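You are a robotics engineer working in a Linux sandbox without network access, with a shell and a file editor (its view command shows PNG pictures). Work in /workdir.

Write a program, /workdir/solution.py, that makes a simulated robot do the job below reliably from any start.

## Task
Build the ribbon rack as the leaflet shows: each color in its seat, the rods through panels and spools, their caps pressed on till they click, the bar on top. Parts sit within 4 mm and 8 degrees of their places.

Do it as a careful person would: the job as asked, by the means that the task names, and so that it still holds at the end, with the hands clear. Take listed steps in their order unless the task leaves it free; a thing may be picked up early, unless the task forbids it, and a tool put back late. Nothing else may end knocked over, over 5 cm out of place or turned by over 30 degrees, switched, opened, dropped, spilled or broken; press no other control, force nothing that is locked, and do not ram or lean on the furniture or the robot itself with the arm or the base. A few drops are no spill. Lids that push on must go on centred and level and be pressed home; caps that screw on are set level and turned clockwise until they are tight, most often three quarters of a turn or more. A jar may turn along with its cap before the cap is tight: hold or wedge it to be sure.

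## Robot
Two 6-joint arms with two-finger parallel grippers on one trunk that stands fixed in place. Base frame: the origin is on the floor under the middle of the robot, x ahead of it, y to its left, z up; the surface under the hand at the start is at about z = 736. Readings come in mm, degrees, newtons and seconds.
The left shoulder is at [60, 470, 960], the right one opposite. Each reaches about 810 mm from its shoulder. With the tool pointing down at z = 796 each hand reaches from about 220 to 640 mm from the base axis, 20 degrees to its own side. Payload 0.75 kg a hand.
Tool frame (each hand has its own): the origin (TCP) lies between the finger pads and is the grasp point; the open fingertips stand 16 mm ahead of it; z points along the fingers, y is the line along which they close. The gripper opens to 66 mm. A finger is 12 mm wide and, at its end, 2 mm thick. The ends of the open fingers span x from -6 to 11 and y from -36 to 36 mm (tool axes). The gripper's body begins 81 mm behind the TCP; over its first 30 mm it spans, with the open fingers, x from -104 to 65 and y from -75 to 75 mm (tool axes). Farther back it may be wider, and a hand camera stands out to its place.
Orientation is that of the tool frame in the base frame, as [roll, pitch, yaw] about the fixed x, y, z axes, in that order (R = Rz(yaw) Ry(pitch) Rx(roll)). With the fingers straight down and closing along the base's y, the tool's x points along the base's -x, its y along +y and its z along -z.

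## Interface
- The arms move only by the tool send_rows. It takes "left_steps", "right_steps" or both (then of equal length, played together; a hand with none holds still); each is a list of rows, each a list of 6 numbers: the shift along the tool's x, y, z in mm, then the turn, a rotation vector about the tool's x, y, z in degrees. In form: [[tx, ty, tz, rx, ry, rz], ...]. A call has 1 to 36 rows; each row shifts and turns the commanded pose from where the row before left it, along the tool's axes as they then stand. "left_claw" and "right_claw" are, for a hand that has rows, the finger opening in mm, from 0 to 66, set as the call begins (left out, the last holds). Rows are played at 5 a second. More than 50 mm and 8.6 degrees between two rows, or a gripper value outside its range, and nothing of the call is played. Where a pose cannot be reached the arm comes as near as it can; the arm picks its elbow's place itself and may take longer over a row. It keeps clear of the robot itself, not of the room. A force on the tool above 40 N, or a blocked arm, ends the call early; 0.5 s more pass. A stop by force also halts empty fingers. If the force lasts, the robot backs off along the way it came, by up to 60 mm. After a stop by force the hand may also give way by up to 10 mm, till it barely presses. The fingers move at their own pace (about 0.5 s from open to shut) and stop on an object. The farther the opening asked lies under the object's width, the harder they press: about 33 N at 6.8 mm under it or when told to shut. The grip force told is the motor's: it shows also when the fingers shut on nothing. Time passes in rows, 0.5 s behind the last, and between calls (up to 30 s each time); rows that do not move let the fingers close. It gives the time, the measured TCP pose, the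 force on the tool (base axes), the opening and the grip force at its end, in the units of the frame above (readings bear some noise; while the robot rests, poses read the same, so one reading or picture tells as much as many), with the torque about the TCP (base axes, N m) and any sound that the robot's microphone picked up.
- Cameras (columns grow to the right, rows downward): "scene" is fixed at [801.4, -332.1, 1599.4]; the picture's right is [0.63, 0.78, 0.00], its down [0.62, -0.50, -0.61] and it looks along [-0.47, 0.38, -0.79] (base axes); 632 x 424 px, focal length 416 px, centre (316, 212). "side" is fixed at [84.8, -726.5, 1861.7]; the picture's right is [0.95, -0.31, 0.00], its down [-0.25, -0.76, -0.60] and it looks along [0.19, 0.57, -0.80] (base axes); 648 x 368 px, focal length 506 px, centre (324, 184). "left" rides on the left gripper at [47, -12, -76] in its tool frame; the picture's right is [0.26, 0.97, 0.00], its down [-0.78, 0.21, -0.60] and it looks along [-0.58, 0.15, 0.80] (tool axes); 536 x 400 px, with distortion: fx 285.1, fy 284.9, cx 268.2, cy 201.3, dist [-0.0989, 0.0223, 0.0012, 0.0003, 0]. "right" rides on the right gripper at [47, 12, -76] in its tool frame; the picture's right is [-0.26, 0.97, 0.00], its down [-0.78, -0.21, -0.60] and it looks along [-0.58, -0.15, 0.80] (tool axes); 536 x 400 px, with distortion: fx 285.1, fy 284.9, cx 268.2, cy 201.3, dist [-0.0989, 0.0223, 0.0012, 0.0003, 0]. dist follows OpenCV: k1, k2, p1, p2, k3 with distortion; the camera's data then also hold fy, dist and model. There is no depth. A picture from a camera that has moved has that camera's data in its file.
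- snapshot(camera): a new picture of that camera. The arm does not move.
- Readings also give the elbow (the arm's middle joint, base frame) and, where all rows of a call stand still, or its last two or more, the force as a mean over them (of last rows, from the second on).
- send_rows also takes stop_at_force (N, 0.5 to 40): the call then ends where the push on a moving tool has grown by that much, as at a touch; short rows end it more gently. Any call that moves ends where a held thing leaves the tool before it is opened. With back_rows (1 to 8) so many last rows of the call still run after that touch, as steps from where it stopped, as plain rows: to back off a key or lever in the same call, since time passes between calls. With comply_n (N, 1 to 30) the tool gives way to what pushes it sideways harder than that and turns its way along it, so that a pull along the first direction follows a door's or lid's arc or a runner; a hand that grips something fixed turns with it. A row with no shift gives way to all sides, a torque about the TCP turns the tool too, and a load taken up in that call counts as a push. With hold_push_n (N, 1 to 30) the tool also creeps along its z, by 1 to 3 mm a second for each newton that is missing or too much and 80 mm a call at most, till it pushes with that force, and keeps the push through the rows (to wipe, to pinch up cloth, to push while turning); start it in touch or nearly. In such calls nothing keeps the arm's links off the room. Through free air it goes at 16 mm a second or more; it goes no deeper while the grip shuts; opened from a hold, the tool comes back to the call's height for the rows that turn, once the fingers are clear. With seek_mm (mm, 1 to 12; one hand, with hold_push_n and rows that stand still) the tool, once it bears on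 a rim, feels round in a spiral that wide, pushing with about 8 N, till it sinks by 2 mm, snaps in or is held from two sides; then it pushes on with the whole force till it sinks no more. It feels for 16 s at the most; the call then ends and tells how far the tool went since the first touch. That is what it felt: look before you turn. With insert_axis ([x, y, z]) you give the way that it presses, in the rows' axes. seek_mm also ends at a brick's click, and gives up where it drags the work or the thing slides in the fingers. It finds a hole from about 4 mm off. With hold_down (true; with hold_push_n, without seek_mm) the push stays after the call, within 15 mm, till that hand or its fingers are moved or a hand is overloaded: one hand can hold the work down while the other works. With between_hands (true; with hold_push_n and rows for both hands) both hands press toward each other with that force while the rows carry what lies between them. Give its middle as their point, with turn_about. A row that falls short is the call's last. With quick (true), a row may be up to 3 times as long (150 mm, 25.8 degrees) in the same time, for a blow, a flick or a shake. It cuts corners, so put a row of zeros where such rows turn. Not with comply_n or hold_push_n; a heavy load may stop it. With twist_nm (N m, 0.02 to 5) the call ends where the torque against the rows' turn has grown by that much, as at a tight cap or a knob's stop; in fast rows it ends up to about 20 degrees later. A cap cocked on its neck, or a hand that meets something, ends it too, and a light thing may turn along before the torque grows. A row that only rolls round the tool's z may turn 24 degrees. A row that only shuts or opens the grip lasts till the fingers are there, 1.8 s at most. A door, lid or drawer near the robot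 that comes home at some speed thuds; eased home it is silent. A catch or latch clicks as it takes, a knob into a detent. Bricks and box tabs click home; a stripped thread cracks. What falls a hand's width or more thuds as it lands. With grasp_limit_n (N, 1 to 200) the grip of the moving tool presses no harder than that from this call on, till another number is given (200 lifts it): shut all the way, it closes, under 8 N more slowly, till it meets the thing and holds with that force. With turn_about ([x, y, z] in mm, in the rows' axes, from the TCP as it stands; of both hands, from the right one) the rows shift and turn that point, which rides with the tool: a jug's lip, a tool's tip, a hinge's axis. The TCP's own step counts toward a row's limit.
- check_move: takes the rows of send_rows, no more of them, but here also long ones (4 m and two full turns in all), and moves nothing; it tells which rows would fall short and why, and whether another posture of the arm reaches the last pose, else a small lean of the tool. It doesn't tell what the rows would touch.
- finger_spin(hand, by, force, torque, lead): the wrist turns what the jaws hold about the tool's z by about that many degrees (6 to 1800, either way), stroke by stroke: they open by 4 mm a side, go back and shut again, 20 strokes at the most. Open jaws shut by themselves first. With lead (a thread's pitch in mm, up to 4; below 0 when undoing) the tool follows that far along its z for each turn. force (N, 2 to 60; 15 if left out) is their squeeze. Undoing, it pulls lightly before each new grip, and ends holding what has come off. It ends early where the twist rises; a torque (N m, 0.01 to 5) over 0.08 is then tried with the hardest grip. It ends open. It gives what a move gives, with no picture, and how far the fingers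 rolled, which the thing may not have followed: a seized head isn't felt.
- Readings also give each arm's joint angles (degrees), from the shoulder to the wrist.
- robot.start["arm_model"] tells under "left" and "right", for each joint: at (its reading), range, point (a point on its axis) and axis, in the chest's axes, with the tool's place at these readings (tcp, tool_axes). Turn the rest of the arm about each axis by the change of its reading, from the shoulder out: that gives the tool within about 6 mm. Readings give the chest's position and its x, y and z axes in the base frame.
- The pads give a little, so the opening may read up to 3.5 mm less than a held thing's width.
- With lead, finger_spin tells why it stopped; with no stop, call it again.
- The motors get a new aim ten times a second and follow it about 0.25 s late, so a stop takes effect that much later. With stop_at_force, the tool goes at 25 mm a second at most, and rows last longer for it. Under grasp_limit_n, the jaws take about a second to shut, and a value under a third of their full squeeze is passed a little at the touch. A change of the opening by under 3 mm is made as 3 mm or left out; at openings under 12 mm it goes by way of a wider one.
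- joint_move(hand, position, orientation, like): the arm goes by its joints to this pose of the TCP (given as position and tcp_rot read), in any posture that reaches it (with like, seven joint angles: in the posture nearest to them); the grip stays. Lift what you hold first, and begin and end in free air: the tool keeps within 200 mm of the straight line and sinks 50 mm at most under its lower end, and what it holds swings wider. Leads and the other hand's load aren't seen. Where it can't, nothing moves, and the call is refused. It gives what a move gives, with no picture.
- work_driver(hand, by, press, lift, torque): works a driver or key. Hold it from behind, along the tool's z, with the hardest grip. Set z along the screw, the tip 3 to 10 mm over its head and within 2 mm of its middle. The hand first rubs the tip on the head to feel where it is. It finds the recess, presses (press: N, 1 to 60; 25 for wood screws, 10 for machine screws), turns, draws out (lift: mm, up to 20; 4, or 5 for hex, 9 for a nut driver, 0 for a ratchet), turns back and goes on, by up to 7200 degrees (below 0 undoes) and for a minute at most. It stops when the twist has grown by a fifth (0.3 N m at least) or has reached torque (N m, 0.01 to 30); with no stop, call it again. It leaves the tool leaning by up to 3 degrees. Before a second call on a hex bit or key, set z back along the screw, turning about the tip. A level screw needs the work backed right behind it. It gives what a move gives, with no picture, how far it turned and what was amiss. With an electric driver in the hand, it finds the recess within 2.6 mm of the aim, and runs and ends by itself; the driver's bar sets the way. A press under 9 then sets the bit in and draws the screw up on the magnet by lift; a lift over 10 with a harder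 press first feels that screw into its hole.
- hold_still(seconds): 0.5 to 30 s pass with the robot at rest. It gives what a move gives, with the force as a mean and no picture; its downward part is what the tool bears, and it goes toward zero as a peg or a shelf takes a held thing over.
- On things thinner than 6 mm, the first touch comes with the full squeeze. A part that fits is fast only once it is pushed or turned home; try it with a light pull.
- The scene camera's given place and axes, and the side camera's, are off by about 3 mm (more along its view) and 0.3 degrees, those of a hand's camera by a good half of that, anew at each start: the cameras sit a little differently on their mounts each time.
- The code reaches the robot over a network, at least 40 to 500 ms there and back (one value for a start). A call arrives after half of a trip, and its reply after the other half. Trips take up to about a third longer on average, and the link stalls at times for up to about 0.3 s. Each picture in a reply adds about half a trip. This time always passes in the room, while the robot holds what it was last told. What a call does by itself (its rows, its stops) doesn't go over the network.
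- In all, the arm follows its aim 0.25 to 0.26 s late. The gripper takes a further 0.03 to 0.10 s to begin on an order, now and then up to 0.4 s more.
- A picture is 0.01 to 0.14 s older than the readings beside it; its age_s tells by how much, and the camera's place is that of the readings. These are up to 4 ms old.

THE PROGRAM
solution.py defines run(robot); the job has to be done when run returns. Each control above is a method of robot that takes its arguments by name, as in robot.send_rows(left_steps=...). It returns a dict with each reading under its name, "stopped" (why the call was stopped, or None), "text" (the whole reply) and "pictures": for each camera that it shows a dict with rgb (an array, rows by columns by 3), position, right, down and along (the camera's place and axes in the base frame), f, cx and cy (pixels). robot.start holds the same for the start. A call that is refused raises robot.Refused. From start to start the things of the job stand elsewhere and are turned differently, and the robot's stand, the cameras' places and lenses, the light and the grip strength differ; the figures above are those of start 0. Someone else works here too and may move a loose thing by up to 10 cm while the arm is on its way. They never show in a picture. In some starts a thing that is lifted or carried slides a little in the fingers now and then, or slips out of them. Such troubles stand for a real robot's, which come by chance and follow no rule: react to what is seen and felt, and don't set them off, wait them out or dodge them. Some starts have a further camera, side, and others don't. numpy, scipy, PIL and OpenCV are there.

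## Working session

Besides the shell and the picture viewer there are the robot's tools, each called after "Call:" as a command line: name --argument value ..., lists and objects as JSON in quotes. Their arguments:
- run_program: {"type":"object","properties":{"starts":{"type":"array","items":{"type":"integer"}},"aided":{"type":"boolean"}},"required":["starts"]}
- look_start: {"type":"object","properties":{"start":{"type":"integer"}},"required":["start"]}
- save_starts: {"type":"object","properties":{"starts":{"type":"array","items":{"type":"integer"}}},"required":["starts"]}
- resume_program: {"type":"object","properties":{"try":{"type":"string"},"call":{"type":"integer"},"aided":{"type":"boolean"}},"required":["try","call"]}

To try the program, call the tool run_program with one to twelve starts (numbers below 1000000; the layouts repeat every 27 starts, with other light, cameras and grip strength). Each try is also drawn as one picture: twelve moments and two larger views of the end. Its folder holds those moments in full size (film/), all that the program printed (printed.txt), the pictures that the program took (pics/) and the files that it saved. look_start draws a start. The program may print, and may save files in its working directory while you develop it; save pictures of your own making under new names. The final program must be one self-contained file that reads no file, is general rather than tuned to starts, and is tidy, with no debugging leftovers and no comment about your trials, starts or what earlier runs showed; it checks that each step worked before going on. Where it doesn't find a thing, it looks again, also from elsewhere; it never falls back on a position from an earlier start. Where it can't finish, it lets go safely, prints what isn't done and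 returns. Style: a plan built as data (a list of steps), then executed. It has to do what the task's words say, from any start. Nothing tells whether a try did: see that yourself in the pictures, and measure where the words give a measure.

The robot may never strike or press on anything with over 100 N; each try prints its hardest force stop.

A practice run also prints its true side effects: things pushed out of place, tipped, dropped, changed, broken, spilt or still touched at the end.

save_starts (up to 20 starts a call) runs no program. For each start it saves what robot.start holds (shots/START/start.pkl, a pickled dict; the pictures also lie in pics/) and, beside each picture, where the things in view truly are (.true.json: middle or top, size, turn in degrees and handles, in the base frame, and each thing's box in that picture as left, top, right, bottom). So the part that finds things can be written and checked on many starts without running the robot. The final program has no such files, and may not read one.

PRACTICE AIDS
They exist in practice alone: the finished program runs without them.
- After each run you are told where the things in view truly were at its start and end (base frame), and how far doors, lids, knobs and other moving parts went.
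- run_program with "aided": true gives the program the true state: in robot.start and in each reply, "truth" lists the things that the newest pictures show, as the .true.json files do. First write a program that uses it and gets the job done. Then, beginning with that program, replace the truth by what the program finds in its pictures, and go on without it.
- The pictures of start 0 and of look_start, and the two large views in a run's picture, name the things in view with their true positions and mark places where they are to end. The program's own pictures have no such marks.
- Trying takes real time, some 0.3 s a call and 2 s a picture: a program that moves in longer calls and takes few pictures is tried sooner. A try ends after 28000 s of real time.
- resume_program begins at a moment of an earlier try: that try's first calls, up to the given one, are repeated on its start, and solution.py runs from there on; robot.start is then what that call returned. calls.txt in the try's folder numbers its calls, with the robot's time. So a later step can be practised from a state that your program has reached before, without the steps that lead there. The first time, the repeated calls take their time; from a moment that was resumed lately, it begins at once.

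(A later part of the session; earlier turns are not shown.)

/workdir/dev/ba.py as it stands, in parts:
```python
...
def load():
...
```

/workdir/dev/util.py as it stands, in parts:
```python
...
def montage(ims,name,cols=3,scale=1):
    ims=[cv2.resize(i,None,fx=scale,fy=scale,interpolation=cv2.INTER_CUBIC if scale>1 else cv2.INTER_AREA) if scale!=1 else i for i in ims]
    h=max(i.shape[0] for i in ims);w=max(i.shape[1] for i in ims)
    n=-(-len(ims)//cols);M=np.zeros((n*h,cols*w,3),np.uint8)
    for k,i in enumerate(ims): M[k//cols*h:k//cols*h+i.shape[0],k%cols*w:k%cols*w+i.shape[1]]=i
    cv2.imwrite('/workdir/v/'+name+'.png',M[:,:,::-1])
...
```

```bash
cd /workdir; cat dev/src/30_picture.py; cat dev/pm.py; cat dev/dims.json
```

```text
# ---------------------------------------------------------------------------------------------------
# Pictures, and the outlines of shapes in them

class Picture:
    """One picture with its lens. The camera's axes are x to the right, y down and z along the view."""

    def __init__(self, data):
        self.rgb = cv2.GaussianBlur(np.asarray(data["rgb"], np.float32), (0, 0), 0.7)
        self.size = np.array(self.rgb.shape[1::-1])
        self.focal = np.array([data["f"], data.get("fy", data["f"])], float)
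        self.centre = np.array([data["cx"], data["cy"]], float) - 0.5
        self.bend = np.array(data.get("dist", np.zeros(5)), float)
        left, _, right = np.linalg.svd(np.c_[data["right"], data["down"], data["along"]])
        self.told_pose = shift(*data["position"])
        self.told_pose[:3, :3] = left @ right

    def _bent(self, flat):
        k1, k2, p1, p2, k3 = self.bend
        x, y = flat[..., 0], flat[..., 1]
        r2 = x * x + y * y
        radial = 1 + r2 * (k1 + r2 * (k2 + r2 * k3))
        return np.stack([x * radial + 2 * p1 * x * y + p2 * (r2 + 2 * x * x),
                         y * radial + p1 * (r2 + 2 * y * y) + 2 * p2 * x * y], -1)

    def project(self, points):
        """Pixels of points in the camera's axes; those behind it land far outside the picture."""
        flat = np.clip(points[..., :2] / np.maximum(points[..., 2:], 1e-3), -4, 4)
        return self._bent(flat) * self.focal + self.centre

    def rays(self, pixels):
        wanted = (pixels - self.centre) / self.focal
        flat = wanted.copy()
        for _ in range(8):
            flat += wanted - self._bent(flat)
        return unit(np.concatenate([flat, np.ones_like(flat[..., :1])], -1))

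    def shows(self, pixels, border=3):
        return np.all((pixels >= border) & (pixels <= self.size - 1 - border), -1)

    def colours(self, pixels):
        """Colours at a two-dimensional array of pixels."""
        return cv2.remap(self.rgb, pixels.astype(np.float32), None, cv2.INTER_LINEAR,
                         borderMode=cv2.BORDER_REPLICATE)


def cast(scene, rays):
    """Depth, owner, stuff and normal of what rays meet in a scene: a list of (shape, pose in the camera)."""
    depth = np.full(len(rays), np.inf)
    owner = np.full(len(rays), -1)
    stuff = np.full(len(rays), STUFFS.index("table"))
    normal = np.zeros((len(rays), 3))
    for number, (shape, pose) in enumerate(scene):
        middles = apply(pose, shape.middles)
        slack = np.sum(middles ** 2, 1) - shape.radii ** 2
        near = middles @ rays.T > np.where(slack > 0, np.sqrt(np.abs(slack)), -np.inf)[:, None]
        eye = inverse(pose)[:3, 3]
        for solid, mask in zip(shape.solids, near):
            chosen = np.flatnonzero(mask)
            if len(chosen):
                entry, face = solid.hit(eye, rays[chosen] @ pose[:3, :3])
                closer = entry < depth[chosen]
                chosen = chosen[closer]
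                depth[chosen], owner[chosen], stuff[chosen] = entry[closer], number, STUFFS.index(solid.stuff)
                normal[chosen] = face[closer] @ pose[:3, :3].T
    return depth, owner, stuff, normal


class Outline:
    """Points on those edges of a scene that the picture should show, and the edges found near them."""

    def __init__(self, picture, scene, wanted, spacing):
        self.picture = picture
        parts = [self._sample(number, *scene[number], spacing) for number in wanted]
        self.owner, self.edge, self.share, self.points, self.tangents = map(np.concatenate, zip(*parts))
        self.pixels = picture.project(self.points)
        along = unit(picture.project(self.points + 0.1 * self.tangents) - self.pixels)
        self.across = along[:, ::-1] * (1, -1)
        self._keep(picture.shows(self.pixels))
        self._keep(cast(scene, unit(self.points))[0] > np.linalg.norm(self.points, axis=1) - 0.4)
        _, owner_a, stuff_a, normal_a = cast(scene, picture.rays(self.pixels - 1.4 * self.across))
        _, owner_b, stuff_b, normal_b = cast(scene, picture.rays(self.pixels + 1.4 * self.across))
        self.contrast = LOG_COLOURS[stuff_b] - LOG_COLOURS[stuff_a]
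        self.bold = np.linalg.norm(self.contrast, axis=1) > 0.7
        differs = (stuff_a != stuff_b) | (np.sum(normal_a * normal_b, 1) < 0.85)
        masked = (stuff_a == STUFFS.index("bulk")) | (stuff_b == STUFFS.index("bulk"))
        self._keep(differs & ~masked & ((owner_a == self.owner) | (owner_b == self.owner)))

    def _keep(self, mask):
        for name, value in list(vars(self).items()):
            if isinstance(value, np.ndarray):
                setattr(self, name, value[mask])

    def _sample(self, number, shape, pose, spacing):
        starts, ends, face_a, face_b = shape.edges.transpose(1, 0, 2)
        sight = inverse(pose)[:3, 3] - (starts + ends) / 2
        front_a, front_b = np.sum(face_a * sight, 1) > 0, np.sum(face_b * sight, 1) > 0
        seen = (front_a != front_b) | (front_a & shape.sharp)
        lengths = np.linalg.norm(np.cross(ends - starts, sight), axis=1) / np.sum(sight ** 2, 1)
        marks = np.r_[0, np.cumsum(np.minimum(lengths, 2) * seen * self.picture.focal[0] / spacing)]
        at = np.arange(0.5, marks[-1])
        edge = np.searchsorted(marks, at, "right") - 1
        share = (at - marks[edge]) / (marks[edge + 1] - marks[edge])
        run = ends[edge] - starts[edge]
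        return (np.full(len(at), number), edge, share, apply(pose, starts[edge] + share[:, None] * run),
                unit(run) @ pose[:3, :3].T)

    def slopes(self):
        """How many pixels each point moves across its edge per small step of its owner, in camera axes."""
        pull = np.stack([np.sum((self.picture.project(self.points + 0.01 * axis) - self.pixels) * self.across, 1)
                         for axis in np.eye(3)], 1) / 0.01
        return np.c_[pull, np.cross(self.points, pull)]

    def search(self, reach):
        """Offsets (pixels across each edge) of the best edges within reach, and their worth from 0 to 1."""
        steps = np.arange(-reach - 3, reach + 4)
        line = self.pixels[:, None] + steps[None, :, None] * self.across[:, None]
        along = self.across[:, None, ::-1] * (1.5, -1.5)
        one, other = self.picture.colours(line + along), self.picture.colours(line - along)
        profile = (one + other + self.picture.colours(line)) / 3
        rise = np.linalg.norm(profile[:, 3:-1] - profile[:, 1:-3], axis=2)
        before, peak, after = rise[:, :-2], rise[:, 1:-1], rise[:, 2:]
        sideways = np.linalg.norm((one - other)[:, 3:-3], axis=2) / 1.5
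        logs = np.log(profile + DARK_LEVEL)
        change = logs[:, 5:-1] - logs[:, 1:-5]
        amount = np.linalg.norm(change, axis=2)
        expected = np.linalg.norm(self.contrast, axis=1)[:, None]
        agreement = np.clip(np.sum(unit(change) * unit(self.contrast)[:, None], 2) * 1.3, 0, 1) ** 2
        worth = np.where(self.bold[:, None], agreement * np.tanh(amount / (0.3 * expected + 1e-6)) ** 2,
                         0.6 * np.tanh(amount / 0.2) ** 2)
        worth *= np.exp(-(sideways / (0.45 * peak + 1)) ** 2) * np.tanh(peak / 6) ** 2
        worth *= (peak > before) & (peak >= after) & self.picture.shows(line[:, 3:-3], 1)
        offsets = steps[3:-3] + np.clip(0.5 * (before - after) / np.minimum(before - 2 * peak + after, -1e-6), -1, 1)
        best = np.argsort(-worth, 1)[:, :2 + reach // 6]
        return np.take_along_axis(offsets, best, 1), np.take_along_axis(worth, best, 1)


def settle(slopes, offsets, worth, weight, start, blur, final=0.7):
    """The step, in units of its own prior spread, that best lays the outline points on found edges.

    Returns it with the information that the edges gave and how well each point is matched.
    """
    step, eye = start.copy(), np.eye(len(start))
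    for sigma in np.r_[np.geomspace(max(blur, final), final, 7), final, final]:
        misses = offsets - (slopes @ step)[:, None]
        votes = worth * np.exp(-0.5 * (misses / sigma) ** 2)
        matched = votes.sum(1)
        aim = np.sum(votes * offsets, 1) / np.maximum(matched, 1e-9)
        pull = slopes * (weight * matched / (matched + 0.25) / sigma ** 2)[:, None]
        information = pull.T @ slopes
        step = np.linalg.solve(information + eye, pull.T @ aim)
    return step, information, np.minimum(matched, 1)


def best_step(slopes, offsets, worth, weight, random):
    """Like settle, but first tries many steps that the prior allows, so as not to slip by an edge."""
    values, vectors = np.linalg.eigh(slopes.T @ (slopes * weight[:, None]) / weight.sum())
    spreads, modes = np.sqrt(np.abs(values[-8:])), vectors[:, -8:]
    some = random.choice(len(slopes), 250, p=weight / weight.sum())
    moves = (slopes[some] @ modes).astype(np.float32)
    near_offsets, near_worth = offsets[some].astype(np.float32), worth[some].astype(np.float32)
    blur = max(1.2, 0.3 * spreads[-1])
    tries = (1.2 * random.standard_normal((900, len(spreads)))).astype(np.float32)
    while True:
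        misses = near_offsets - (tries @ moves.T)[:, :, None]
        fit = (near_worth * np.maximum(0, 1 - (misses / (2 * blur)) ** 2)).max(2).mean(1)
        tries = tries[np.argsort(0.5 * np.sum(tries ** 2, 1) - 2 * weight.sum() * fit)[:30]]
        if blur <= 1.2:
            break
        scatter = np.minimum(0.6, 0.7 * blur / np.maximum(spreads, 1e-6))
        tries = np.vstack([tries] + [tries + scatter * random.standard_normal(tries.shape) for _ in range(14)])
        tries, blur = tries.astype(np.float32), max(1.2, 0.7 * blur)
    results = [settle(slopes, offsets, worth, weight, modes @ start, 2.0) for start in (tries[0], tries[3], 0 * tries[0])]
    return max(results, key=lambda result: 2 * weight @ result[2] - 0.5 * result[0] @ result[0])


"""parametric models for offline measuring"""
import json,os
for f in ('00_head','10_solids','30_picture'): exec(open(f'/workdir/dev/src/{f}.py').read())
DARK_LEVEL=8.
COLOURS=dict(table=(1,1,1),oak=(.92,.62,.34),pine=(1,.74,.44),white=(1.05,1,.92),slate=(.3,.31,.34),bore=(.3,.27,.24),slot=(.35,.2,.1),finger=(.1,.1,.1),bulk=(.1,.1,.1),
 red=(.8,.13,.12),orange=(1.15,.5,.1),yellow=(1.15,.95,.15),green=(.25,.65,.2),blue=(.13,.27,.72),purple=(.45,.17,.62),pink=(1.1,.55,.7),teal=(.1,.55,.55),brown=(.5,.25,.13),black=(.15,.15,.15),cap=(.15,.55,.52))
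STUFFS=list(COLOURS);LOG_COLOURS=np.log(np.array(list(COLOURS.values()))*140+DARK_LEVEL)
P0=dict(bl=100,bw=70,bt=16,row=37,ro=21,ri=17,rf=11,rh=9,rl=67,pitch=26.4,dw=16,dt=1.2,dh=16,ds=13,mx=75,mt=5.7,mw=24,
 sr=23,sw=11,sb=22.3,sf=1.3,s1=19,s2=10.5,s3=6.5,
 pt=5,pw=66,ph=82,ps=52,ptop=23,nw=6.5,nd=12,hy=37,hz=24,hr=5,tl=14,tw=23,
 kr=11,kl=18,rr=4,rlen=172,tip=7,tr=2,cr=10,cl=9,cb=4.5,
 al=94,aw=6,ah=18,ax=75,an=6,ad=6,
 tyl=130,tyw=24,tyt=5,tz=29,tp=52,
 st0=-20,st1=70,st2=165,stw=50,sth=18,stt=5,stw2=50,spz=18.5,spx=50,scx=130,scy=25,scz=15,
 cl0=2,cl1=160,cw=38,ct=4,cx0=12,cx1=145,cb_=4,ch=20,cy=26,cz=20,cg=6,cw2=40,
 fz=16,fx0=-4,fx1=8,ft=2,fX0=-25,fX1=22,fT=20,fg=0,fG=0)
P=dict(P0)
if os.path.exists('/workdir/dev/dims.json'): P.update(json.load(open('/workdir/dev/dims.json')))
class NS:
    def __init__(s,d): s.__dict__.update(d)
def moved(solids,T):
    out=[]
    for s in solids:
        c=apply(T,s.corners);n=len(c)//2;out.append(Solid(c[:n],c[n:],s.stuff))
    return out
def m_base(p):
    S=[box((-p.bl,p.bl),(-p.bw,p.bw),(0,p.bt),'oak')]
    for s in (-1,1):
        S.append(box((s*p.mx-p.mt,s*p.mx+p.mt),(-p.mw,p.mw),(p.bt-1,p.bt+.02),'slot'))
        for k in (-1,1):
            S.append(prism(-p.rl,p.rl,[(s*p.row+k*y,p.bt+z) for y,z in ((p.rf,0),(p.ro,0),(p.ro,p.rh),(p.ri,p.rh))],'pine'))
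        for i in range(6):
            x=(i-2.5)*p.pitch;o=[(-p.dt,0),(p.dt,0),(p.dt,p.ds),(0,p.dh),(-p.dt,p.ds)]
            S.append(Solid(*[[(x+a,s*p.row+k*p.dw,p.bt+b) for a,b in o] for k in (-1,1)],'pine'))
    return S
def m_spool(p,c):
    S=[drum(-p.sw+.6,p.sw-.6,p.sb,c)]
    for s in (-1,1): S.append(drum(s*p.sw,s*(p.sw-p.sf),p.sr,'white'))
    for e,r,m in ((.02,p.s1,c),(.04,p.s2,'white'),(.06,p.s3,'bore')): S.append(drum(-p.sw-e,p.sw+e,r,m))
    return S
def m_panel(p):
    zn=p.ph-p.nd;yn=p.ptop+(p.pw-p.ptop)*p.nd/(p.ph-p.ps)
    S=[prism(-p.pt,p.pt,[(-p.pw,0),(p.pw,0),(p.pw,p.ps),(yn,zn),(-yn,zn),(-p.pw,p.ps)],'white'),box((-p.pt,p.pt),(-p.tw,p.tw),(-p.tl,0),'white')]
    for s in (-1,1):
        S.append(prism(-p.pt,p.pt,[(s*p.nw,zn),(s*yn,zn),(s*p.ptop,p.ph),(s*p.nw,p.ph)],'white'))
        S.append(drum(-p.pt-.02,p.pt+.02,p.hr,'bore',s*p.hy,p.hz))
    return S
def m_rod(p): return [drum(-p.kl,0,p.kr,'pine'),drum(-1,p.rlen-p.tip,p.rr,'pine'),drum(p.rlen-p.tip,p.rlen,p.rr,'pine',end_radius=p.tr)]
def m_cap(p): return [drum(-p.cl,p.cl,p.cr,'cap'),drum(-p.cl-.02,0,p.cb,'finger')]
def m_bar(p): return [box((-p.al,p.al),(-p.aw,p.aw),(p.ad,p.ah),'oak')]+[box(x,(-p.aw,p.aw),(0,p.ad),'oak') for x in ((-p.al,-p.ax-p.an),(-p.ax+p.an,p.ax-p.an),(p.ax+p.an,p.al))]
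def m_tray(p): return [box((-p.tyl,p.tyl),(-p.tyw,p.tyw),(0,p.tyt),'slate')]
def m_stand(p): return [box((p.st0,p.st1),(-p.stw,p.stw),(0,p.sth),'slate'),box((p.st1,p.st2),(-p.stw2,p.stw2),(0,p.stt),'slate')]
def m_cradle(p):
    S=[box((p.cl0,p.cl1),(-p.cw,p.cw),(0,p.ct),'slate')]
    for x in (p.cx0,p.cx1):
        for y in ((-p.cw2,-p.cy-p.cg),(-p.cy+p.cg,p.cy-p.cg),(p.cy+p.cg,p.cw2)): S.append(box((x-p.cb_,x+p.cb_),y,(p.ct,p.ch),'slate'))
    return S
def m_finger(p,s):
    f=lambda x0,x1,g,t,z:[(x0,s*g,z),(x1,s*g,z),(x1,s*t,z),(x0,s*t,z)]
    return [Solid(f(p.fx0,p.fx1,p.fg,p.ft,p.fz),f(p.fX0,p.fX1,p.fG,p.fT,-20),'finger'),Solid(f(p.fX0-4,p.fX1+4,-2,p.fT+4,-17),f(-45,30,-2,45,-75),'bulk')]
def kit(name,p):
    if name=='base': return m_base(p)
    if name=='bar': return m_bar(p)
    if name in('trayL','trayR'):
        cs='teal yellow black red purple'.split() if name=='trayL' else 'green brown orange pink blue'.split()
        return m_tray(p)+sum([moved(m_spool(p,c),shift((i-2)*p.tp,0,p.tz)) for i,c in enumerate(cs)],[])
    if name=='stand': return m_stand(p)+moved(m_panel(p),shift(0,0,p.spz))+moved(m_panel(p),shift(p.spx,0,p.spz))+sum([moved(m_cap(p),shift(p.scx,s*p.scy,p.scz)) for s in(-1,1)],[])
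    if name=='cradle': return m_cradle(p)+sum([moved(m_rod(p),shift(0,s*p.cy,p.cz)) for s in(-1,1)],[])
def kit_poses(T):
    g=lambda n:[t for t in T if n in t['name']]
    c=lambda t:np.array(t['centre'],float)
    b=g('base')[0];zt=b['centre'][2]-16
    mk=lambda xy,a:shift(xy[0],xy[1],zt)@turn(Z,a)
    ang=lambda v:np.arctan2(v[1],v[0])
    out=dict(base=mk(c(b),b['yaw']*DEG))
    if g('bar'): out['bar']=mk(c(g('bar')[0]),g('bar')[0]['yaw']*DEG)
    for n,cs in (('trayL','teal yellow black red purple'),('trayR','green brown orange pink blue')):
        if all(g(k) for k in cs.split()):
            C=np.array([c(g(k)[0]) for k in cs.split()]);out[n]=mk(C.mean(0),ang(2*C[4]+C[3]-C[1]-2*C[0]))
    if len(g('panel'))==2:
        ps=g('panel');a=ps[0]['yaw']*DEG;out['stand']=mk((c(ps[0])+c(ps[1]))/2,a)@shift(-25)
    if len(g('rod'))==2:
        rs=g('rod');out['cradle']=mk((c(rs[0])+c(rs[1]))/2,(rs[0]['yaw']+90)*DEG)@shift(-77)
    return out
def fingers_bulk(w):
    f=lambda s,x0,x1,g,t,z:[(x0,s*g,z),(x1,s*g,z),(x1,s*t,z),(x0,s*t,z)]
    return Shape([Solid(f(s,-10,14,w/2-4,w/2+6,21),f(s,-50,40,w/2-4,w/2+45,-72),'bulk') for s in(-1,1)])
def draw(rgb,o,m=None,s=2,g=0.7):
    im=cv2.resize((255*(rgb/255)**g).astype(np.uint8),None,fx=s,fy=s,interpolation=cv2.INTER_CUBIC)
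    for i,u in enumerate(o.pixels):
        col=(0,255,0) if m is None or m[i]>0.25 else (255,0,0)
        cv2.circle(im,(int((u[0]+.5)*s),int((u[1]+.5)*s)),1 if s>1.3 else 0,col,-1)
    return im
{"bl": 100, "bw": 70, "bt": 17.851062370068842, "row": 36.07646393342316, "ro": 20.26124922720384, "ri": 17.232475552730065, "rf": 10.373076795020896, "rh": 7.282778947177887, "rl": 66.99593245373272, "pitch": 26.222093986575434, "dw": 14.148617507376814, "dt": 1.4641984842299909, "dh": 12.763645128298489, "ds": 10.132168192607, "mx": 75.4873774490604, "mt": 5.758498432010383, "mw": 25.804949325123395, "sr": 22.938865941602103, "sw": 11.201625482113888, "sb": 21.716045915477743, "sf": 1.5002374277237127, "s1": 16.814804693726103, "s2": 9.534437597635131, "s3": 6.221602049617647, "pt": 5, "pw": 66, "ph": 81.05850474661817, "ps": 45.2645857728782, "ptop": 24.050138094621417, "nw": 6.753119631334272, "nd": 14.136885935281734, "hy": 36.10487352642963, "hz": 22.745528690449706, "hr": 4.521785790939458, "tl": 14, "tw": 23, "kr": 11, "kl": 16.873895626831814, "rr": 3.856184241374459, "rlen": 172.2846449227558, "tip": 4.290558042377987, "tr": 1.683544989213117, "cr": 10.772281655203804, "cl": 8.509038699411061, "cb": 3.943767656563769, "al": 94, "aw": 6, "ah": 18, "ax": 74.96913798034485, "an": 6.741834554478976, "ad": 0.5199959919106795, "tyl": 122.97573254556578, "tyw": 23.936533622624296, "tyt": 4.837507193592747, "tz": 28.5372577168398, "tp": 52, "st0": -24.922929670061176, "st1": 75.10708670812916, "st2": 164.8712732540617, "stw": 59.802523353255005, "sth": 17.177595224085856, "stt": 6.981734749844244, "stw2": 59.86305925546681, "spz": 18.33099479663798, "spx": 50, "scx": 134.82506421243656, "scy": 28.898021455558617, "scz": 18.508075056108776, "cl0": -7.165340211753896, "cl1": 163.46317304783975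, "cw": 40.18585491651496, "ct": 4.587191123111783, "cx0": 16.029998324268963, "cx1": 140.74284047448396, "cb_": 3.8978047985495157, "ch": 21.769765731655156, "cy": 26.103475677454895, "cz": 20.705573414566363, "cg": 3.8736738153385186, "cw2": 40.195701305584855, "fz": 16, "fx0": -4, "fx1": 8, "ft": 2, "fX0": -25, "fX1": 22, "fT": 20, "fg": 0, "fG": 0}
```

```bash
cd /workdir; cat dev/x_common.py dev/util.py dev/armfit.py; cat dev/fing.py; cat dev/fing.json
```

```text
import numpy as np, pickle, time, os
from scipy.spatial.transform import Rotation as Rot
np.set_printoptions(precision=2,suppress=True,linewidth=200)
def rx(a): c,s=np.cos(a),np.sin(a); return np.array([[1,0,0],[0,c,-s],[0,s,c]])
def ry(a): c,s=np.cos(a),np.sin(a); return np.array([[c,0,s],[0,1,0],[-s,0,c]])
def rz(a): c,s=np.cos(a),np.sin(a); return np.array([[c,-s,0],[s,c,0],[0,0,1]])
D=np.pi/180
def TT(R,p):
    T=np.eye(4);T[:3,:3]=R;T[:3,3]=p;return T
def T_of(p, rpy): return TT(Rot.from_euler('xyz',rpy,degrees=True).as_matrix(),p)
SG={'left':-1,'right':1}
SH={'left':np.array([60,470,960.]),'right':np.array([60,-470,960.])}
LIM=np.array([[-175,175],[-104,70],[17,178],[-175,175],[-105,126],[-175,175]])*D
def fk(h,q):
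    s=SG[h];R=rz(s*q[0]);p=SH[h]+R@(ry(q[1])@[59.55,0,300]+ry(q[1]+q[2])@[0,0,300])
    R=R@ry(q[1]+q[2])@rz(s*q[3])@ry(q[4])@rz(s*q[5]);return TT(R,p+199.75*R[:,2])
def ik(h,T):
    s=SG[h];w=T[:3,3]-199.75*T[:3,2]-SH[h];a=np.arctan2(w[1],w[0]);r=np.hypot(w[0],w[1]);d=np.hypot(r,w[2])
    L=np.hypot(59.55,300);o=np.arctan2(59.55,300)
    c=(d*d-L*L-300*300)/(2*L*300)
    if abs(c)>1: return None
    e=np.arccos(c);q2=np.arctan2(r,w[2])-np.arctan2(300*np.sin(e),L+300*np.cos(e))-o;q3=e+o
    M=(rz(a)@ry(q2+q3)).T@T[:3,:3]
    q=np.array([s*a,q2,q3,s*np.arctan2(M[1,2],M[0,2]),np.arccos(np.clip(M[2,2],-1,1)),s*np.arctan2(M[2,1],-M[2,0])])
    return q if np.all((q>=LIM[:,0])&(q<=LIM[:,1])) else None
def down(yaw,lean=0,lean_dir=0):
    return rz(lean_dir*D)@ry(-lean*D)@rz((yaw-lean_dir)*D)@np.diag([-1.,1,-1])
def cam_T(h):
    s=SG[h];al=np.array([-0.58,-0.15*s,0.8]);al/=np.linalg.norm(al);r=np.array([-0.26*s,0.97,0]);r-=al*(al@r);r/=np.linalg.norm(r)
    return TT(np.c_[r,np.cross(al,r),al],[47,12*s,-76])
def view(h,target,dist,az,el):
    al=np.array([np.cos(az*D)*np.cos(el*D),np.sin(az*D)*np.cos(el*D),-np.sin(el*D)])
    r=np.array([-np.sin(az*D),np.cos(az*D),0])
    return TT(np.c_[r,np.cross(al,r),al],np.array(target)-dist*al)@np.linalg.inv(cam_T(h))
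def rows_between(A,B,mm=40,deg=7):
    rv=Rot.from_matrix(A[:3,:3].T@B[:3,:3]).as_rotvec()
    d=B[:3,3]-A[:3,3]
    n=int(max(1,np.ceil(np.linalg.norm(d)/mm),np.ceil(np.degrees(np.linalg.norm(rv))/deg)))
    rows=[];R=A[:3,:3]
    for i in range(n):
        rows.append([*map(float,R.T@d/n),*map(float,np.degrees(rv)/n)])
        R=R@Rot.from_rotvec(rv/n).as_matrix()
    return rows
def jrows(h,A,B,mm=40,deg=7):
    qa,qb=ik(h,A),ik(h,B)
    if qa is None: return rows_between(A,B,mm,deg)
    for n in range(1,80):
        P=[A]+[fk(h,qa+(qb-qa)*i/n) for i in range(1,n)]+[B]
        rows=[]
        for a,b in zip(P,P[1:]):
            d=np.linalg.inv(a)@b;rows.append([*map(float,d[:3,3]),*map(float,Rot.from_matrix(d[:3,:3]).as_rotvec()/D)])
        R=np.array(rows)
        if np.linalg.norm(R[:,:3],axis=1).max()<=mm and np.linalg.norm(R[:,3:],axis=1).max()<=deg: break
    return rows
class X:
    def __init__(s,robot):
        s.robot=robot;s.r=robot.start;s.log=[];s.pics=[]
        s.cmd={h:T_of(s.r[h+'_position'],s.r[h+'_tcp_rot']) for h in SG}
        s.truth=s.r.get('truth')
    def pose(s,h): return T_of(s.r[h+'_position'],s.r[h+'_tcp_rot'])
    def q(s,h): return np.array(s.r[h+'_joint angles'])[[0,1,3,4,5,6]]*D
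    def go(s,h,B,mm=40,deg=7,pad=0,claw=None,**k):
        if ik(h,B) is None: print('unreachable',h,B[:3,3]);return None
        if claw is not None: k[h+'_claw']=claw
        rows=jrows(h,s.cmd[h],B,mm,deg)+[[0]*6]*pad
        for i in range(0,len(rows),36):
            s.r=s.robot.send_rows(**{h+'_steps':rows[i:i+36]},**k)
            if 'reach' in s.r['text']: print('REACH',B[:3,3])
        s.cmd[h]=B
        s.log.append(dict(h=h,cmd=B,r={a:b for a,b in s.r.items() if a not in('pictures',)}))
        if s.r['stopped']: print('STOP',s.r['stopped'])
        return s.r
    def snap(s,c,tag=''):
        r=s.robot.snapshot(camera=c)
        s.pics.append(dict(cam=c,tag=tag,pic=r['pictures'][c],truth=r.get('truth'),r={a:b for a,b in s.r.items() if a not in('pictures','truth','text')}))
    def save(s): pickle.dump(dict(log=s.log,pics=s.pics),open('log.pkl','wb'))
    def thing(s,n,i=0): return [t for t in s.truth if n in t['name']][i]
import json,pickle,numpy as np
def truth(s):
    T={}
    for c in ['scene','side','left','right']:
        try: d=json.load(open(f'/workdir/shots/{s}/pics/000_{c}.true.json'))
        except Exception: continue
        for t in d['things']:
            T.setdefault((t['name'],tuple(t['centre'])),t)
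    return list(T.values())
def start(s): return pickle.load(open(f'/workdir/shots/{s}/start.pkl','rb'))
import cv2,glob
def lastrun(n=-1): return sorted(glob.glob('/workdir/runs/*'),key=lambda p:(int(p.split('/')[-1].split('_')[0]),p))[n]
def montage(ims,name,cols=3,scale=1):
    ims=[cv2.resize(i,None,fx=scale,fy=scale,interpolation=cv2.INTER_CUBIC if scale>1 else cv2.INTER_AREA) if scale!=1 else i for i in ims]
    h=max(i.shape[0] for i in ims);w=max(i.shape[1] for i in ims)
    n=-(-len(ims)//cols);M=np.zeros((n*h,cols*w,3),np.uint8)
    for k,i in enumerate(ims): M[k//cols*h:k//cols*h+i.shape[0],k%cols*w:k%cols*w+i.shape[1]]=i
    cv2.imwrite('/workdir/v/'+name+'.png',M[:,:,::-1])
def crop(rgb,x0,y0,w,h,s=4,flip=True,g=0.7,tick=20):
    im=rgb[::-1,::-1] if flip else rgb
    im=(255*(im[y0:y0+h,x0:x0+w]/255)**g).astype(np.uint8)
    im=cv2.resize(im,None,fx=s,fy=s,interpolation=cv2.INTER_CUBIC)
    for x in range(-(-x0//tick)*tick,x0+w,tick):
        X=int((x-x0+.5)*s);cv2.line(im,(X,0),(X,6),(0,255,255));cv2.putText(im,str(x),(X-12,18),0,0.4,(0,255,255))
    for y in range(-(-y0//tick)*tick,y0+h,tick):
        Y=int((y-y0+.5)*s);cv2.line(im,(0,Y),(6,Y),(0,255,255));cv2.putText(im,str(y),(8,Y+4),0,0.4,(0,255,255))
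    return im
from ba import *
import x_common as xc
np.set_printoptions(precision=2,suppress=True,linewidth=200)
V,KK=load();ds,kd=pickle.load(open('ba_state.pkl','rb'))
def frames(h,q):
    s=xc.SG[h];T=shift(*xc.SH[h]);out=[]
    for off,ax,a in zip(((0,0,0),(0,0,0),(59.55,0,300),(0,0,200),(0,0,100),(0,0,104.7)),(s*Z,Y,Y,s*Z,Y,s*Z),q):
        T=T@shift(*off)@turn(ax,a);out.append((T,T[:3,:3]@ax))
    return out,T@shift(0,0,95.05)
def grav(h,q):
    fr,T=frames(h,q);m=[(1,.8,(20,0,200)),(2,.32,(0,0,100)),(3,.41,(0,0,50)),(4,.12,(0,0,45)),(5,.55,(-5,0,0))]
    return np.array([sum(fr[j][1]@np.cross(apply(fr[i][0],c)-fr[j][0][:3,3],-9.81e-3*kg*Z) for i,kg,c in m if i>=j) for j in range(6)])
for run,h in (('009_start82','left'),('010_start27','right')):
    L=pickle.load(open(f'/workdir/runs/{run}/log.pkl','rb'))
    ts=[l['r']['t'] for l in L['log']];Q=np.array([l['r'][h+'_joint angles'] for l in L['log']])[:,[0,1,3,4,5,6]]
    for use in ('o','og','ogb'):
        A=[];b=[]
        for v,d in zip(V,ds):
            if (v['run'],v['h'])!=(run,h) or (run[2]=='9' and v['k']==14): continue
            n=ts.index(L['pics'][v['k']]['r']['t']);s=np.zeros(6)
            for i in range(1,n+1): s=np.clip(s+(Q[i]-Q[i-1])/.25,-1,1)
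            q=v['q'];J=np.array([step_between(xc.fk(h,q),xc.fk(h,q+1e-6*e))/1e-6 for e in np.eye(6)]).T*DEG
            A.append(np.c_[J,J*grav(h,q)*('g' in use),J*s*('b' in use),np.eye(6)[:,:3]]);b.append(d)
        W=1/np.array([.6]*3+[.25*DEG]*3);A=np.array(A);b=np.array(b);AW=(A*W[:,None]).reshape(-1,21);bw=(b*W).ravel()
        pr=np.r_[[2]*6,[.3,.3,.3,1,1,1],[.3]*6,[1.5]*3]
        x=np.linalg.solve(AW.T@AW+np.diag(1/pr**2),AW.T@bw);r=(b-A@x)/[1,1,1,DEG,DEG,DEG]
        print(run,use,'off',x[:6],'g',x[6:12],'b',x[12:18],'m',x[18:],'res',r.std(0))
    print('raw',b.mean(0)/[1,1,1,DEG,DEG,DEG],b.std(0)/[1,1,1,DEG,DEG,DEG])
from pm import *
from util import *
from x_common import T_of
import sys
rng=np.random.default_rng(0)
V=[]
L=pickle.load(open('/workdir/runs/010_start27/log.pkl','rb'))
def add(g,h,pic,r):
    p=Picture(pic);V.append(dict(g=(g,h),pic=p,rgb=pic['rgb'],M=inverse(p.told_pose)@T_of(r[h+'_position'],r[h+'_tcp_rot']),w=r[h+'_gripper_width']))
for e in L['pics']:
    if e['tag']=='finger': add('r',e['cam'],e['pic'],e['r'])
for s in range(30):
    st=start(s)
    for h in HANDS: add(s,h,st['pictures'][h],st)
for h in HANDS:
    Ms=[inverse(v['M']) for v in V if v['g'][1]==h];M=Ms[0]@from_step(np.mean([step_between(Ms[0],m) for m in Ms],0));print(h,np.round(M[:3],4).tolist())
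    for v in V:
        if v['g'][1]==h: v['M']=inverse(M)
F=dict(z0=16,a0=-1,b0=5,g0=0,t0=1.5,a1=-14,b1=18,g1=1,t1=12)
if os.path.exists('fing.json'): F=json.load(open('fing.json'))
def finger(F,w,full=False):
    p=NS(F);S=[]
    for s in(-1,1):
        f=lambda x0,x1,g,t,z:[(x0,s*(w/2+g),z),(x1,s*(w/2+g),z),(x1,s*(w/2+t),z),(x0,s*(w/2+t),z)]
        S.append(Solid(f(p.a0,p.b0,p.g0,p.t0,p.z0),f(p.a1,p.b1,p.g1,p.t1,-20),'finger'))
        S.append(Solid(f(-20,24,1,18,-27),f(-22,26,2,21,-38),'finger' if full else 'bulk'))
        S.append(Solid(f(-22,26,2,21,-38),f(-18,22,2,23,-72),'finger' if full else 'bulk'))
    return Shape(S)
G=sorted({v['g'] for v in V},key=str);d={g:np.zeros(6) for g in G};names=list(F);sd=np.array([1.7,1.7,2.5]+[.17*DEG]*3)
def outl(v,full=False):
    sh=finger(F,v['w'],full);T=from_step(d[v['g']])@v['M'];o=Outline(v['pic'],[(sh,T)],[0],3)
    if not full: o._keep(o.bold&(apply(inverse(T),o.points)[:,2]>-15))
    return o,sh,T
for sig in [0,0,5,4,3,0,3,2,2,1.5,1,1,1]:
    N=len(names)+6*len(G);H=np.zeros((N,N));g=np.zeros(N);ms=[]
    for v in V:
        o,sh,T=outl(v);S=o.slopes()
        if sig==0:
            if v['w']>60:
                off,w=o.search(25);st,_,_=best_step(S*sd,off,w,np.full(len(S),.3),rng);d[v['g']]+=sd*st
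            continue
        off,w=o.search(int(3*sig+2));J=np.zeros((len(S),N));i=len(names)+6*G.index(v['g']);J[:,i:i+6]=S
        for j,k in enumerate(names):
            e=((finger({**F,k:F[k]+.01},v['w']).edges-sh.edges)/.01)[o.edge];u=o.share[:,None];J[:,j]=np.sum(S[:,:3]*((e[:,0]*(1-u)+e[:,1]*u)@T[:3,:3].T),1)
        votes=w*np.exp(-.5*(off/sig)**2);mt=votes.sum(1);aim=(votes*off).sum(1)/np.maximum(mt,1e-9);W=.3*mt/(mt+.25)/sig**2
        H+=J.T@(J*W[:,None]);g+=J.T@(W*aim);ms.append((mt.mean(),np.sqrt((W*aim**2).sum()/W.sum())))
    if sig==0: continue
    n=len(names);H[range(n),range(n)]+=.1
    for k,gg in enumerate(G): a=n+6*k+np.arange(6);H[a,a]+=1/sd**2;g[a]-=d[gg]/sd**2
    x=np.linalg.solve(H,g)
    for j,k in enumerate(names): F[k]+=x[j]
    for k,gg in enumerate(G): d[gg]+=x[n+6*k:n+6*k+6]
print({k:round(float(x),2) for k,x in F.items()},np.mean(ms,0),np.round(np.sqrt(np.diag(np.linalg.inv(H)))[:9],2));print(np.std(list(d.values()),0)/[1,1,1,DEG,DEG,DEG],[np.mean([d[g] for g in G if g[1]==h],0)[:3] for h in HANDS])
json.dump(F,open('fing.json','w'))
montage([draw(V[i]['rgb'],outl(V[i],True)[0],None,1.4,.55)[::-1,::-1] for i in (0,2,4,5,7,8,11,13)],'a',4,.64)
{"z0": 15.99672750494933, "a0": -0.8250871911125617, "b0": 9.571478616431298, "g0": 0.01829345184591467, "t0": -0.18378502930491353, "a1": -13.353605791212486, "b1": 15.708259774748727, "g1": 3.3739016396241066, "t1": 19.682853682500394}
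```

View /workdir/start0/pics/000_scene.png

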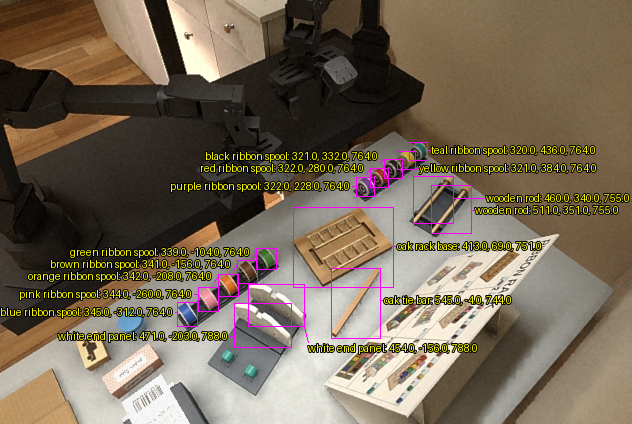

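```bash
cd /workdir/dev; export OMP_NUM_THREADS=1 OPENBLAS_NUM_THREADS=1; python -c "
from util import *
for r,n in (('010_start27','a'),('009_start82','b')):
    L=pickle.load(open(f'/workdir/runs/{r}/log.pkl','rb'))
    print([(i,p['cam'],p['tag']) for i,p in enumerate(L['pics'])])
    ims=[(255*(p['pic']['rgb'][::-1,::-1]/255)**.75).astype(np.uint8) for p in L['pics'] if p['tag']!='finger' and p['cam'] in('left','right')]
    montage(ims[:20],n,5,.7)
"; cat ba.py | head -70
```

```text
[(0, 'scene', ''), (1, 'side', ''), (2, 'left', 'finger'), (3, 'left', 'finger'), (4, 'left', 'finger'), (5, 'left', 'finger'), (6, 'left', 'finger'), (7, 'left', 'finger'), (8, 'right', 'finger'), (9, 'right', 'finger'), (10, 'right', 'finger'), (11, 'right', 'finger'), (12, 'right', 'finger'), (13, 'right', 'finger'), (14, 'right', 'cap'), (15, 'right', 'cap'), (16, 'right', 'cap'), (17, 'right', 'cap'), (18, 'right', 'cap'), (19, 'right', 'cap'), (20, 'right', 'cap'), (21, 'right', 'cap'), (22, 'right', 'cap'), (23, 'right', 'panel'), (24, 'right', 'panel'), (25, 'right', 'panel'), (26, 'right', 'panel'), (27, 'right', 'panel'), (28, 'right', 'panel'), (29, 'right', 'base'), (30, 'right', 'base'), (31, 'right', 'base'), (32, 'right', 'base'), (33, 'right', 'base'), (34, 'right', 'base'), (35, 'right', 'spool'), (36, 'right', 'spool'), (37, 'right', 'spool'), (38, 'right', 'spool'), (39, 'right', 'spool'), (40, 'left', 'rod'), (41, 'left', 'rod'), (42, 'left', 'rod'), (43, 'left', 'rod'), (44, 'left', 'rod'), (45, 'left', 'rod'), (46, 'left', 'rod'), (47, 'right', 'grip'), (48, 'right', 'grip'), (49, 'right', 'grip'), (50, 'right', 'grip')]
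[(0, 'scene', ''), (1, 'side', ''), (2, 'left', 'rod'), (3, 'left', 'rod'), (4, 'left', 'rod'), (5, 'left', 'rod'), (6, 'left', 'rod'), (7, 'left', 'base'), (8, 'left', 'base'), (9, 'left', 'base'), (10, 'left', 'base'), (11, 'left', 'base'), (12, 'left', 'base'), (13, 'left', 'base'), (14, 'left', 'bar'), (15, 'left', 'bar'), (16, 'left', 'spool'), (17, 'left', 'spool'), (18, 'left', 'spool'), (19, 'left', 'spool'), (20, 'left', 'spool'), (21, 'left', 'panel'), (22, 'left', 'panel'), (23, 'left', 'panel'), (24, 'left', 'panel'), (25, 'left', 'panel'), (26, 'left', 'cap'), (27, 'left', 'cap')]
from pm import *
from util import *
from x_common import T_of
import sys
rng=np.random.default_rng(0)
RUNS={'009_start82':82,'010_start27':27}
FIX=set('bl bw pw pt al aw ah kr tp spx tl tw'.split())|{k for k in P if k[0]=='f'}
def load():
    V=[];KK={}
    for r,s in RUNS.items():
        L=pickle.load(open(f'/workdir/runs/{r}/log.pkl','rb'));KK[r]=kit_poses(truth(s))
        for k,e in enumerate(L['pics']):
            h=e['cam']
            if h not in HANDS or e['tag'] in('grip','finger') or (s==82 and k>=27): continue
            pic=Picture(e['pic']);tool=T_of(e['r'][h+'_position'],e['r'][h+'_tcp_rot'])
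            V.append(dict(run=r,k=k,h=h,pic=pic,rgb=e['pic']['rgb'],M=inverse(pic.told_pose)@tool,tool=tool,d=np.zeros(6),tag=e['tag'],skip=['bar'] if s==82 and k>14 else [],q=np.array(e['r'][h+'_joint angles'])[[0,1,3,4,5,6]]*DEG))
    return V,KK
def cam(v): return v['tool']@from_step(v['d'])@inverse(v['M'])
if __name__=='__main__':
    V,KK=load();kd={(r,n):np.zeros(4) for r in KK for n in KK[r]}
    if os.path.exists('ba_state.pkl'):
        ds,kd=pickle.load(open('ba_state.pkl','rb'))
        for v,d in zip(V,ds): v['d']=d
    for a in sys.argv[2:]: k,x=a.split('=');P[k]=float(x)
    kp=lambda r,n:KK[r][n]@shift(*kd[r,n][:3])@turn(Z,kd[r,n][3])
    names=[k for k in P if k not in FIX];kits=list(KK[V[0]['run']])
    for sig in eval(sys.argv[1]):
        SH={n:Shape(kit(n,NS(P))) for n in kits}
        dE={}
        for j,k in enumerate(names):
            for n in kits:
                d=(Shape(kit(n,NS({**P,k:P[k]+.01}))).edges[:,:2]-SH[n].edges[:,:2])/.01
                if np.abs(d).max()>1e-6: dE.setdefault(n,[]).append((j,d))
        groups=sorted({(v['run'],v['h']) for v in V})
        nP=len(names);kidx={k:nP+4*i for i,k in enumerate(kd)};g0=nP+4*len(kd);v0=g0+6*len(groups);N=v0+6*len(V)
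        H=np.zeros((N,N));g=np.zeros(N);ms=[];rs=[]
        for i,v in enumerate(V):
            ks=[n for n in kits if n not in v['skip']]
            mk=lambda:Outline(v['pic'],[(SH[n],inverse(cam(v))@kp(v['run'],n)) for n in ks]+[(fingers_bulk(66),v['M'])],range(len(ks)),3)
            if sig==0:
                v['d']=np.median([u['d'] for u in V if (u['run'],u['h'])==(v['run'],v['h'])],0)
                for sp,sa,reach in ((3,1.5,30),(1,.5,8)):
                    o=mk();A=adjoint(v['M'])@np.diag([sp]*3+[sa*DEG]*3);off,w=o.search(reach)
                    st,inf,m=best_step(o.slopes()@A,off,w,np.where(o.bold,.15,.05),rng)
                    v['d']=step_between(v['tool'],cam(v)@inverse(from_step(A@st))@v['M'])
                continue
            o=mk();off,w=o.search(int(3*sig+2));S=o.slopes();J=np.zeros((len(S),N))
            J[:,v0+6*i:v0+6*i+6]=-S@adjoint(v['M'])
            for a,n in enumerate(ks):
                m=o.owner==a;T=inverse(cam(v))@kp(v['run'],n)
                J[m,kidx[v['run'],n]:kidx[v['run'],n]+4]=(S[m]@adjoint(T))[:,[0,1,2,5]]
                for j,d in dE.get(n,[]):
                    e=d[o.edge[m]];sh=o.share[m][:,None];J[m,j]=np.sum(S[m,:3]*((e[:,0]*(1-sh)+e[:,1]*sh)@T[:3,:3].T),1)
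            votes=w*np.exp(-.5*(off/sig)**2);mt=votes.sum(1);aim=(votes*off).sum(1)/np.maximum(mt,1e-9)
            W=np.where(o.bold,.3,.15)*mt/(mt+.25)/sig**2
            H+=J.T@(J*W[:,None]);g+=J.T@(W*aim);ms.append(mt.mean());rs.append(np.sqrt((W*aim**2).sum()/W.sum()));v['o']=o;v['m']=mt
        if sig==0: continue
        H[range(nP),range(nP)]+=1/2.**2
        for k,i in kidx.items():
            w=1/np.array([.5,.5,.2,.4*DEG])**2;H[range(i,i+4),range(i,i+4)]+=w;g[i:i+4]-=w*kd[k]
        for i,v in enumerate(V):
            w=1/np.array([1.5]*3+[.7*DEG]*3)**2;a=v0+6*i+np.arange(6);b=g0+6*groups.index((v['run'],v['h']))+np.arange(6)
            H[a,a]+=w;H[b,b]+=w;H[a,b]-=w;H[b,a]-=w;g[a]-=w*v['d'];g[b]+=w*v['d']
        x=np.linalg.solve(H,g)
        for j,k in enumerate(names): P[k]+=x[j]
        for k,i in kidx.items(): kd[k]+=x[i:i+4]
        for i,v in enumerate(V): v['d']+=x[v0+6*i:v0+6*i+6]
    print(sig,np.mean(ms),np.mean(rs),np.round(ms,2))
    sd=np.sqrt(np.diag(np.linalg.inv(H)))
    print(' '.join(f'{k}={P[k]:.2f}'+('?' if sd[j]>.3 else '') for j,k in enumerate(names)))
```

View /workdir/v/a.png

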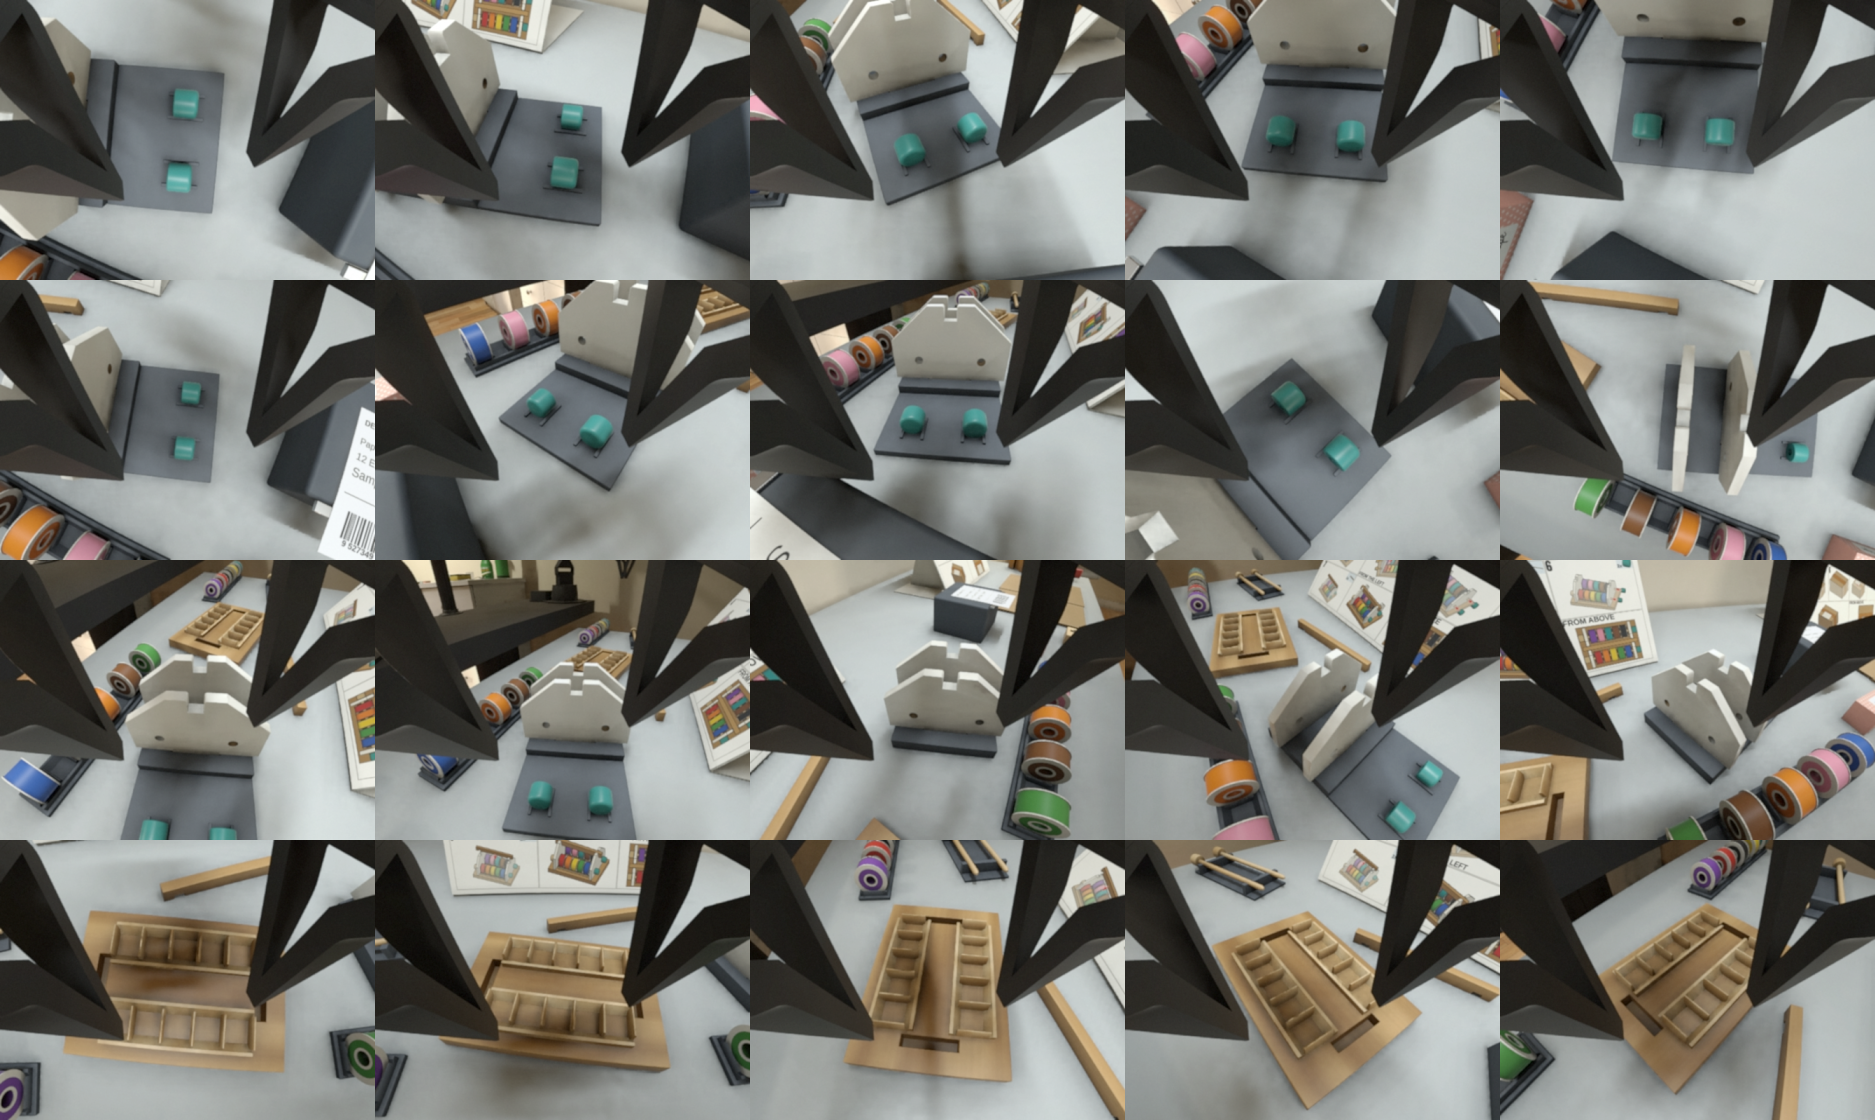

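```bash
cd /workdir/dev; export OMP_NUM_THREADS=1 OPENBLAS_NUM_THREADS=1; python -c "
from util import *
L=pickle.load(open(f'/workdir/runs/010_start27/log.pkl','rb'));M=pickle.load(open(f'/workdir/runs/009_start82/log.pkl','rb'))
ps=[L['pics'][i] for i in (35,37,41,44,47,48,49,50)]+[M['pics'][i] for i in (26,27,14,15)]
ims=[(255*(p['pic']['rgb'][::-1,::-1]/255)**.75).astype(np.uint8) for p in ps]
montage(ims,'a',4,.8)
for i in range(47,51): print(L['pics'][i]['r']['right_gripper_width'])
print(L['pics'][48]['truth'][:2])
"
```

```text
65.8
65.8
65.8
65.8
[{'name': 'oak rack base', 'centre': [415.0, -81.0, 759.0], 'size': [200.0, 140.0, 32.0], 'yaw': -98.0, 'tilt': 0, 'foot_top_z': [743.0, 775.0]}, {'name': 'red ribbon spool', 'centre': [323.0, 129.0, 772.0], 'size': [46.0, 46.0, 22.0], 'yaw': -179.0, 'tilt': 90, 'foot_top_z': [749.0, 795.0]}]
```

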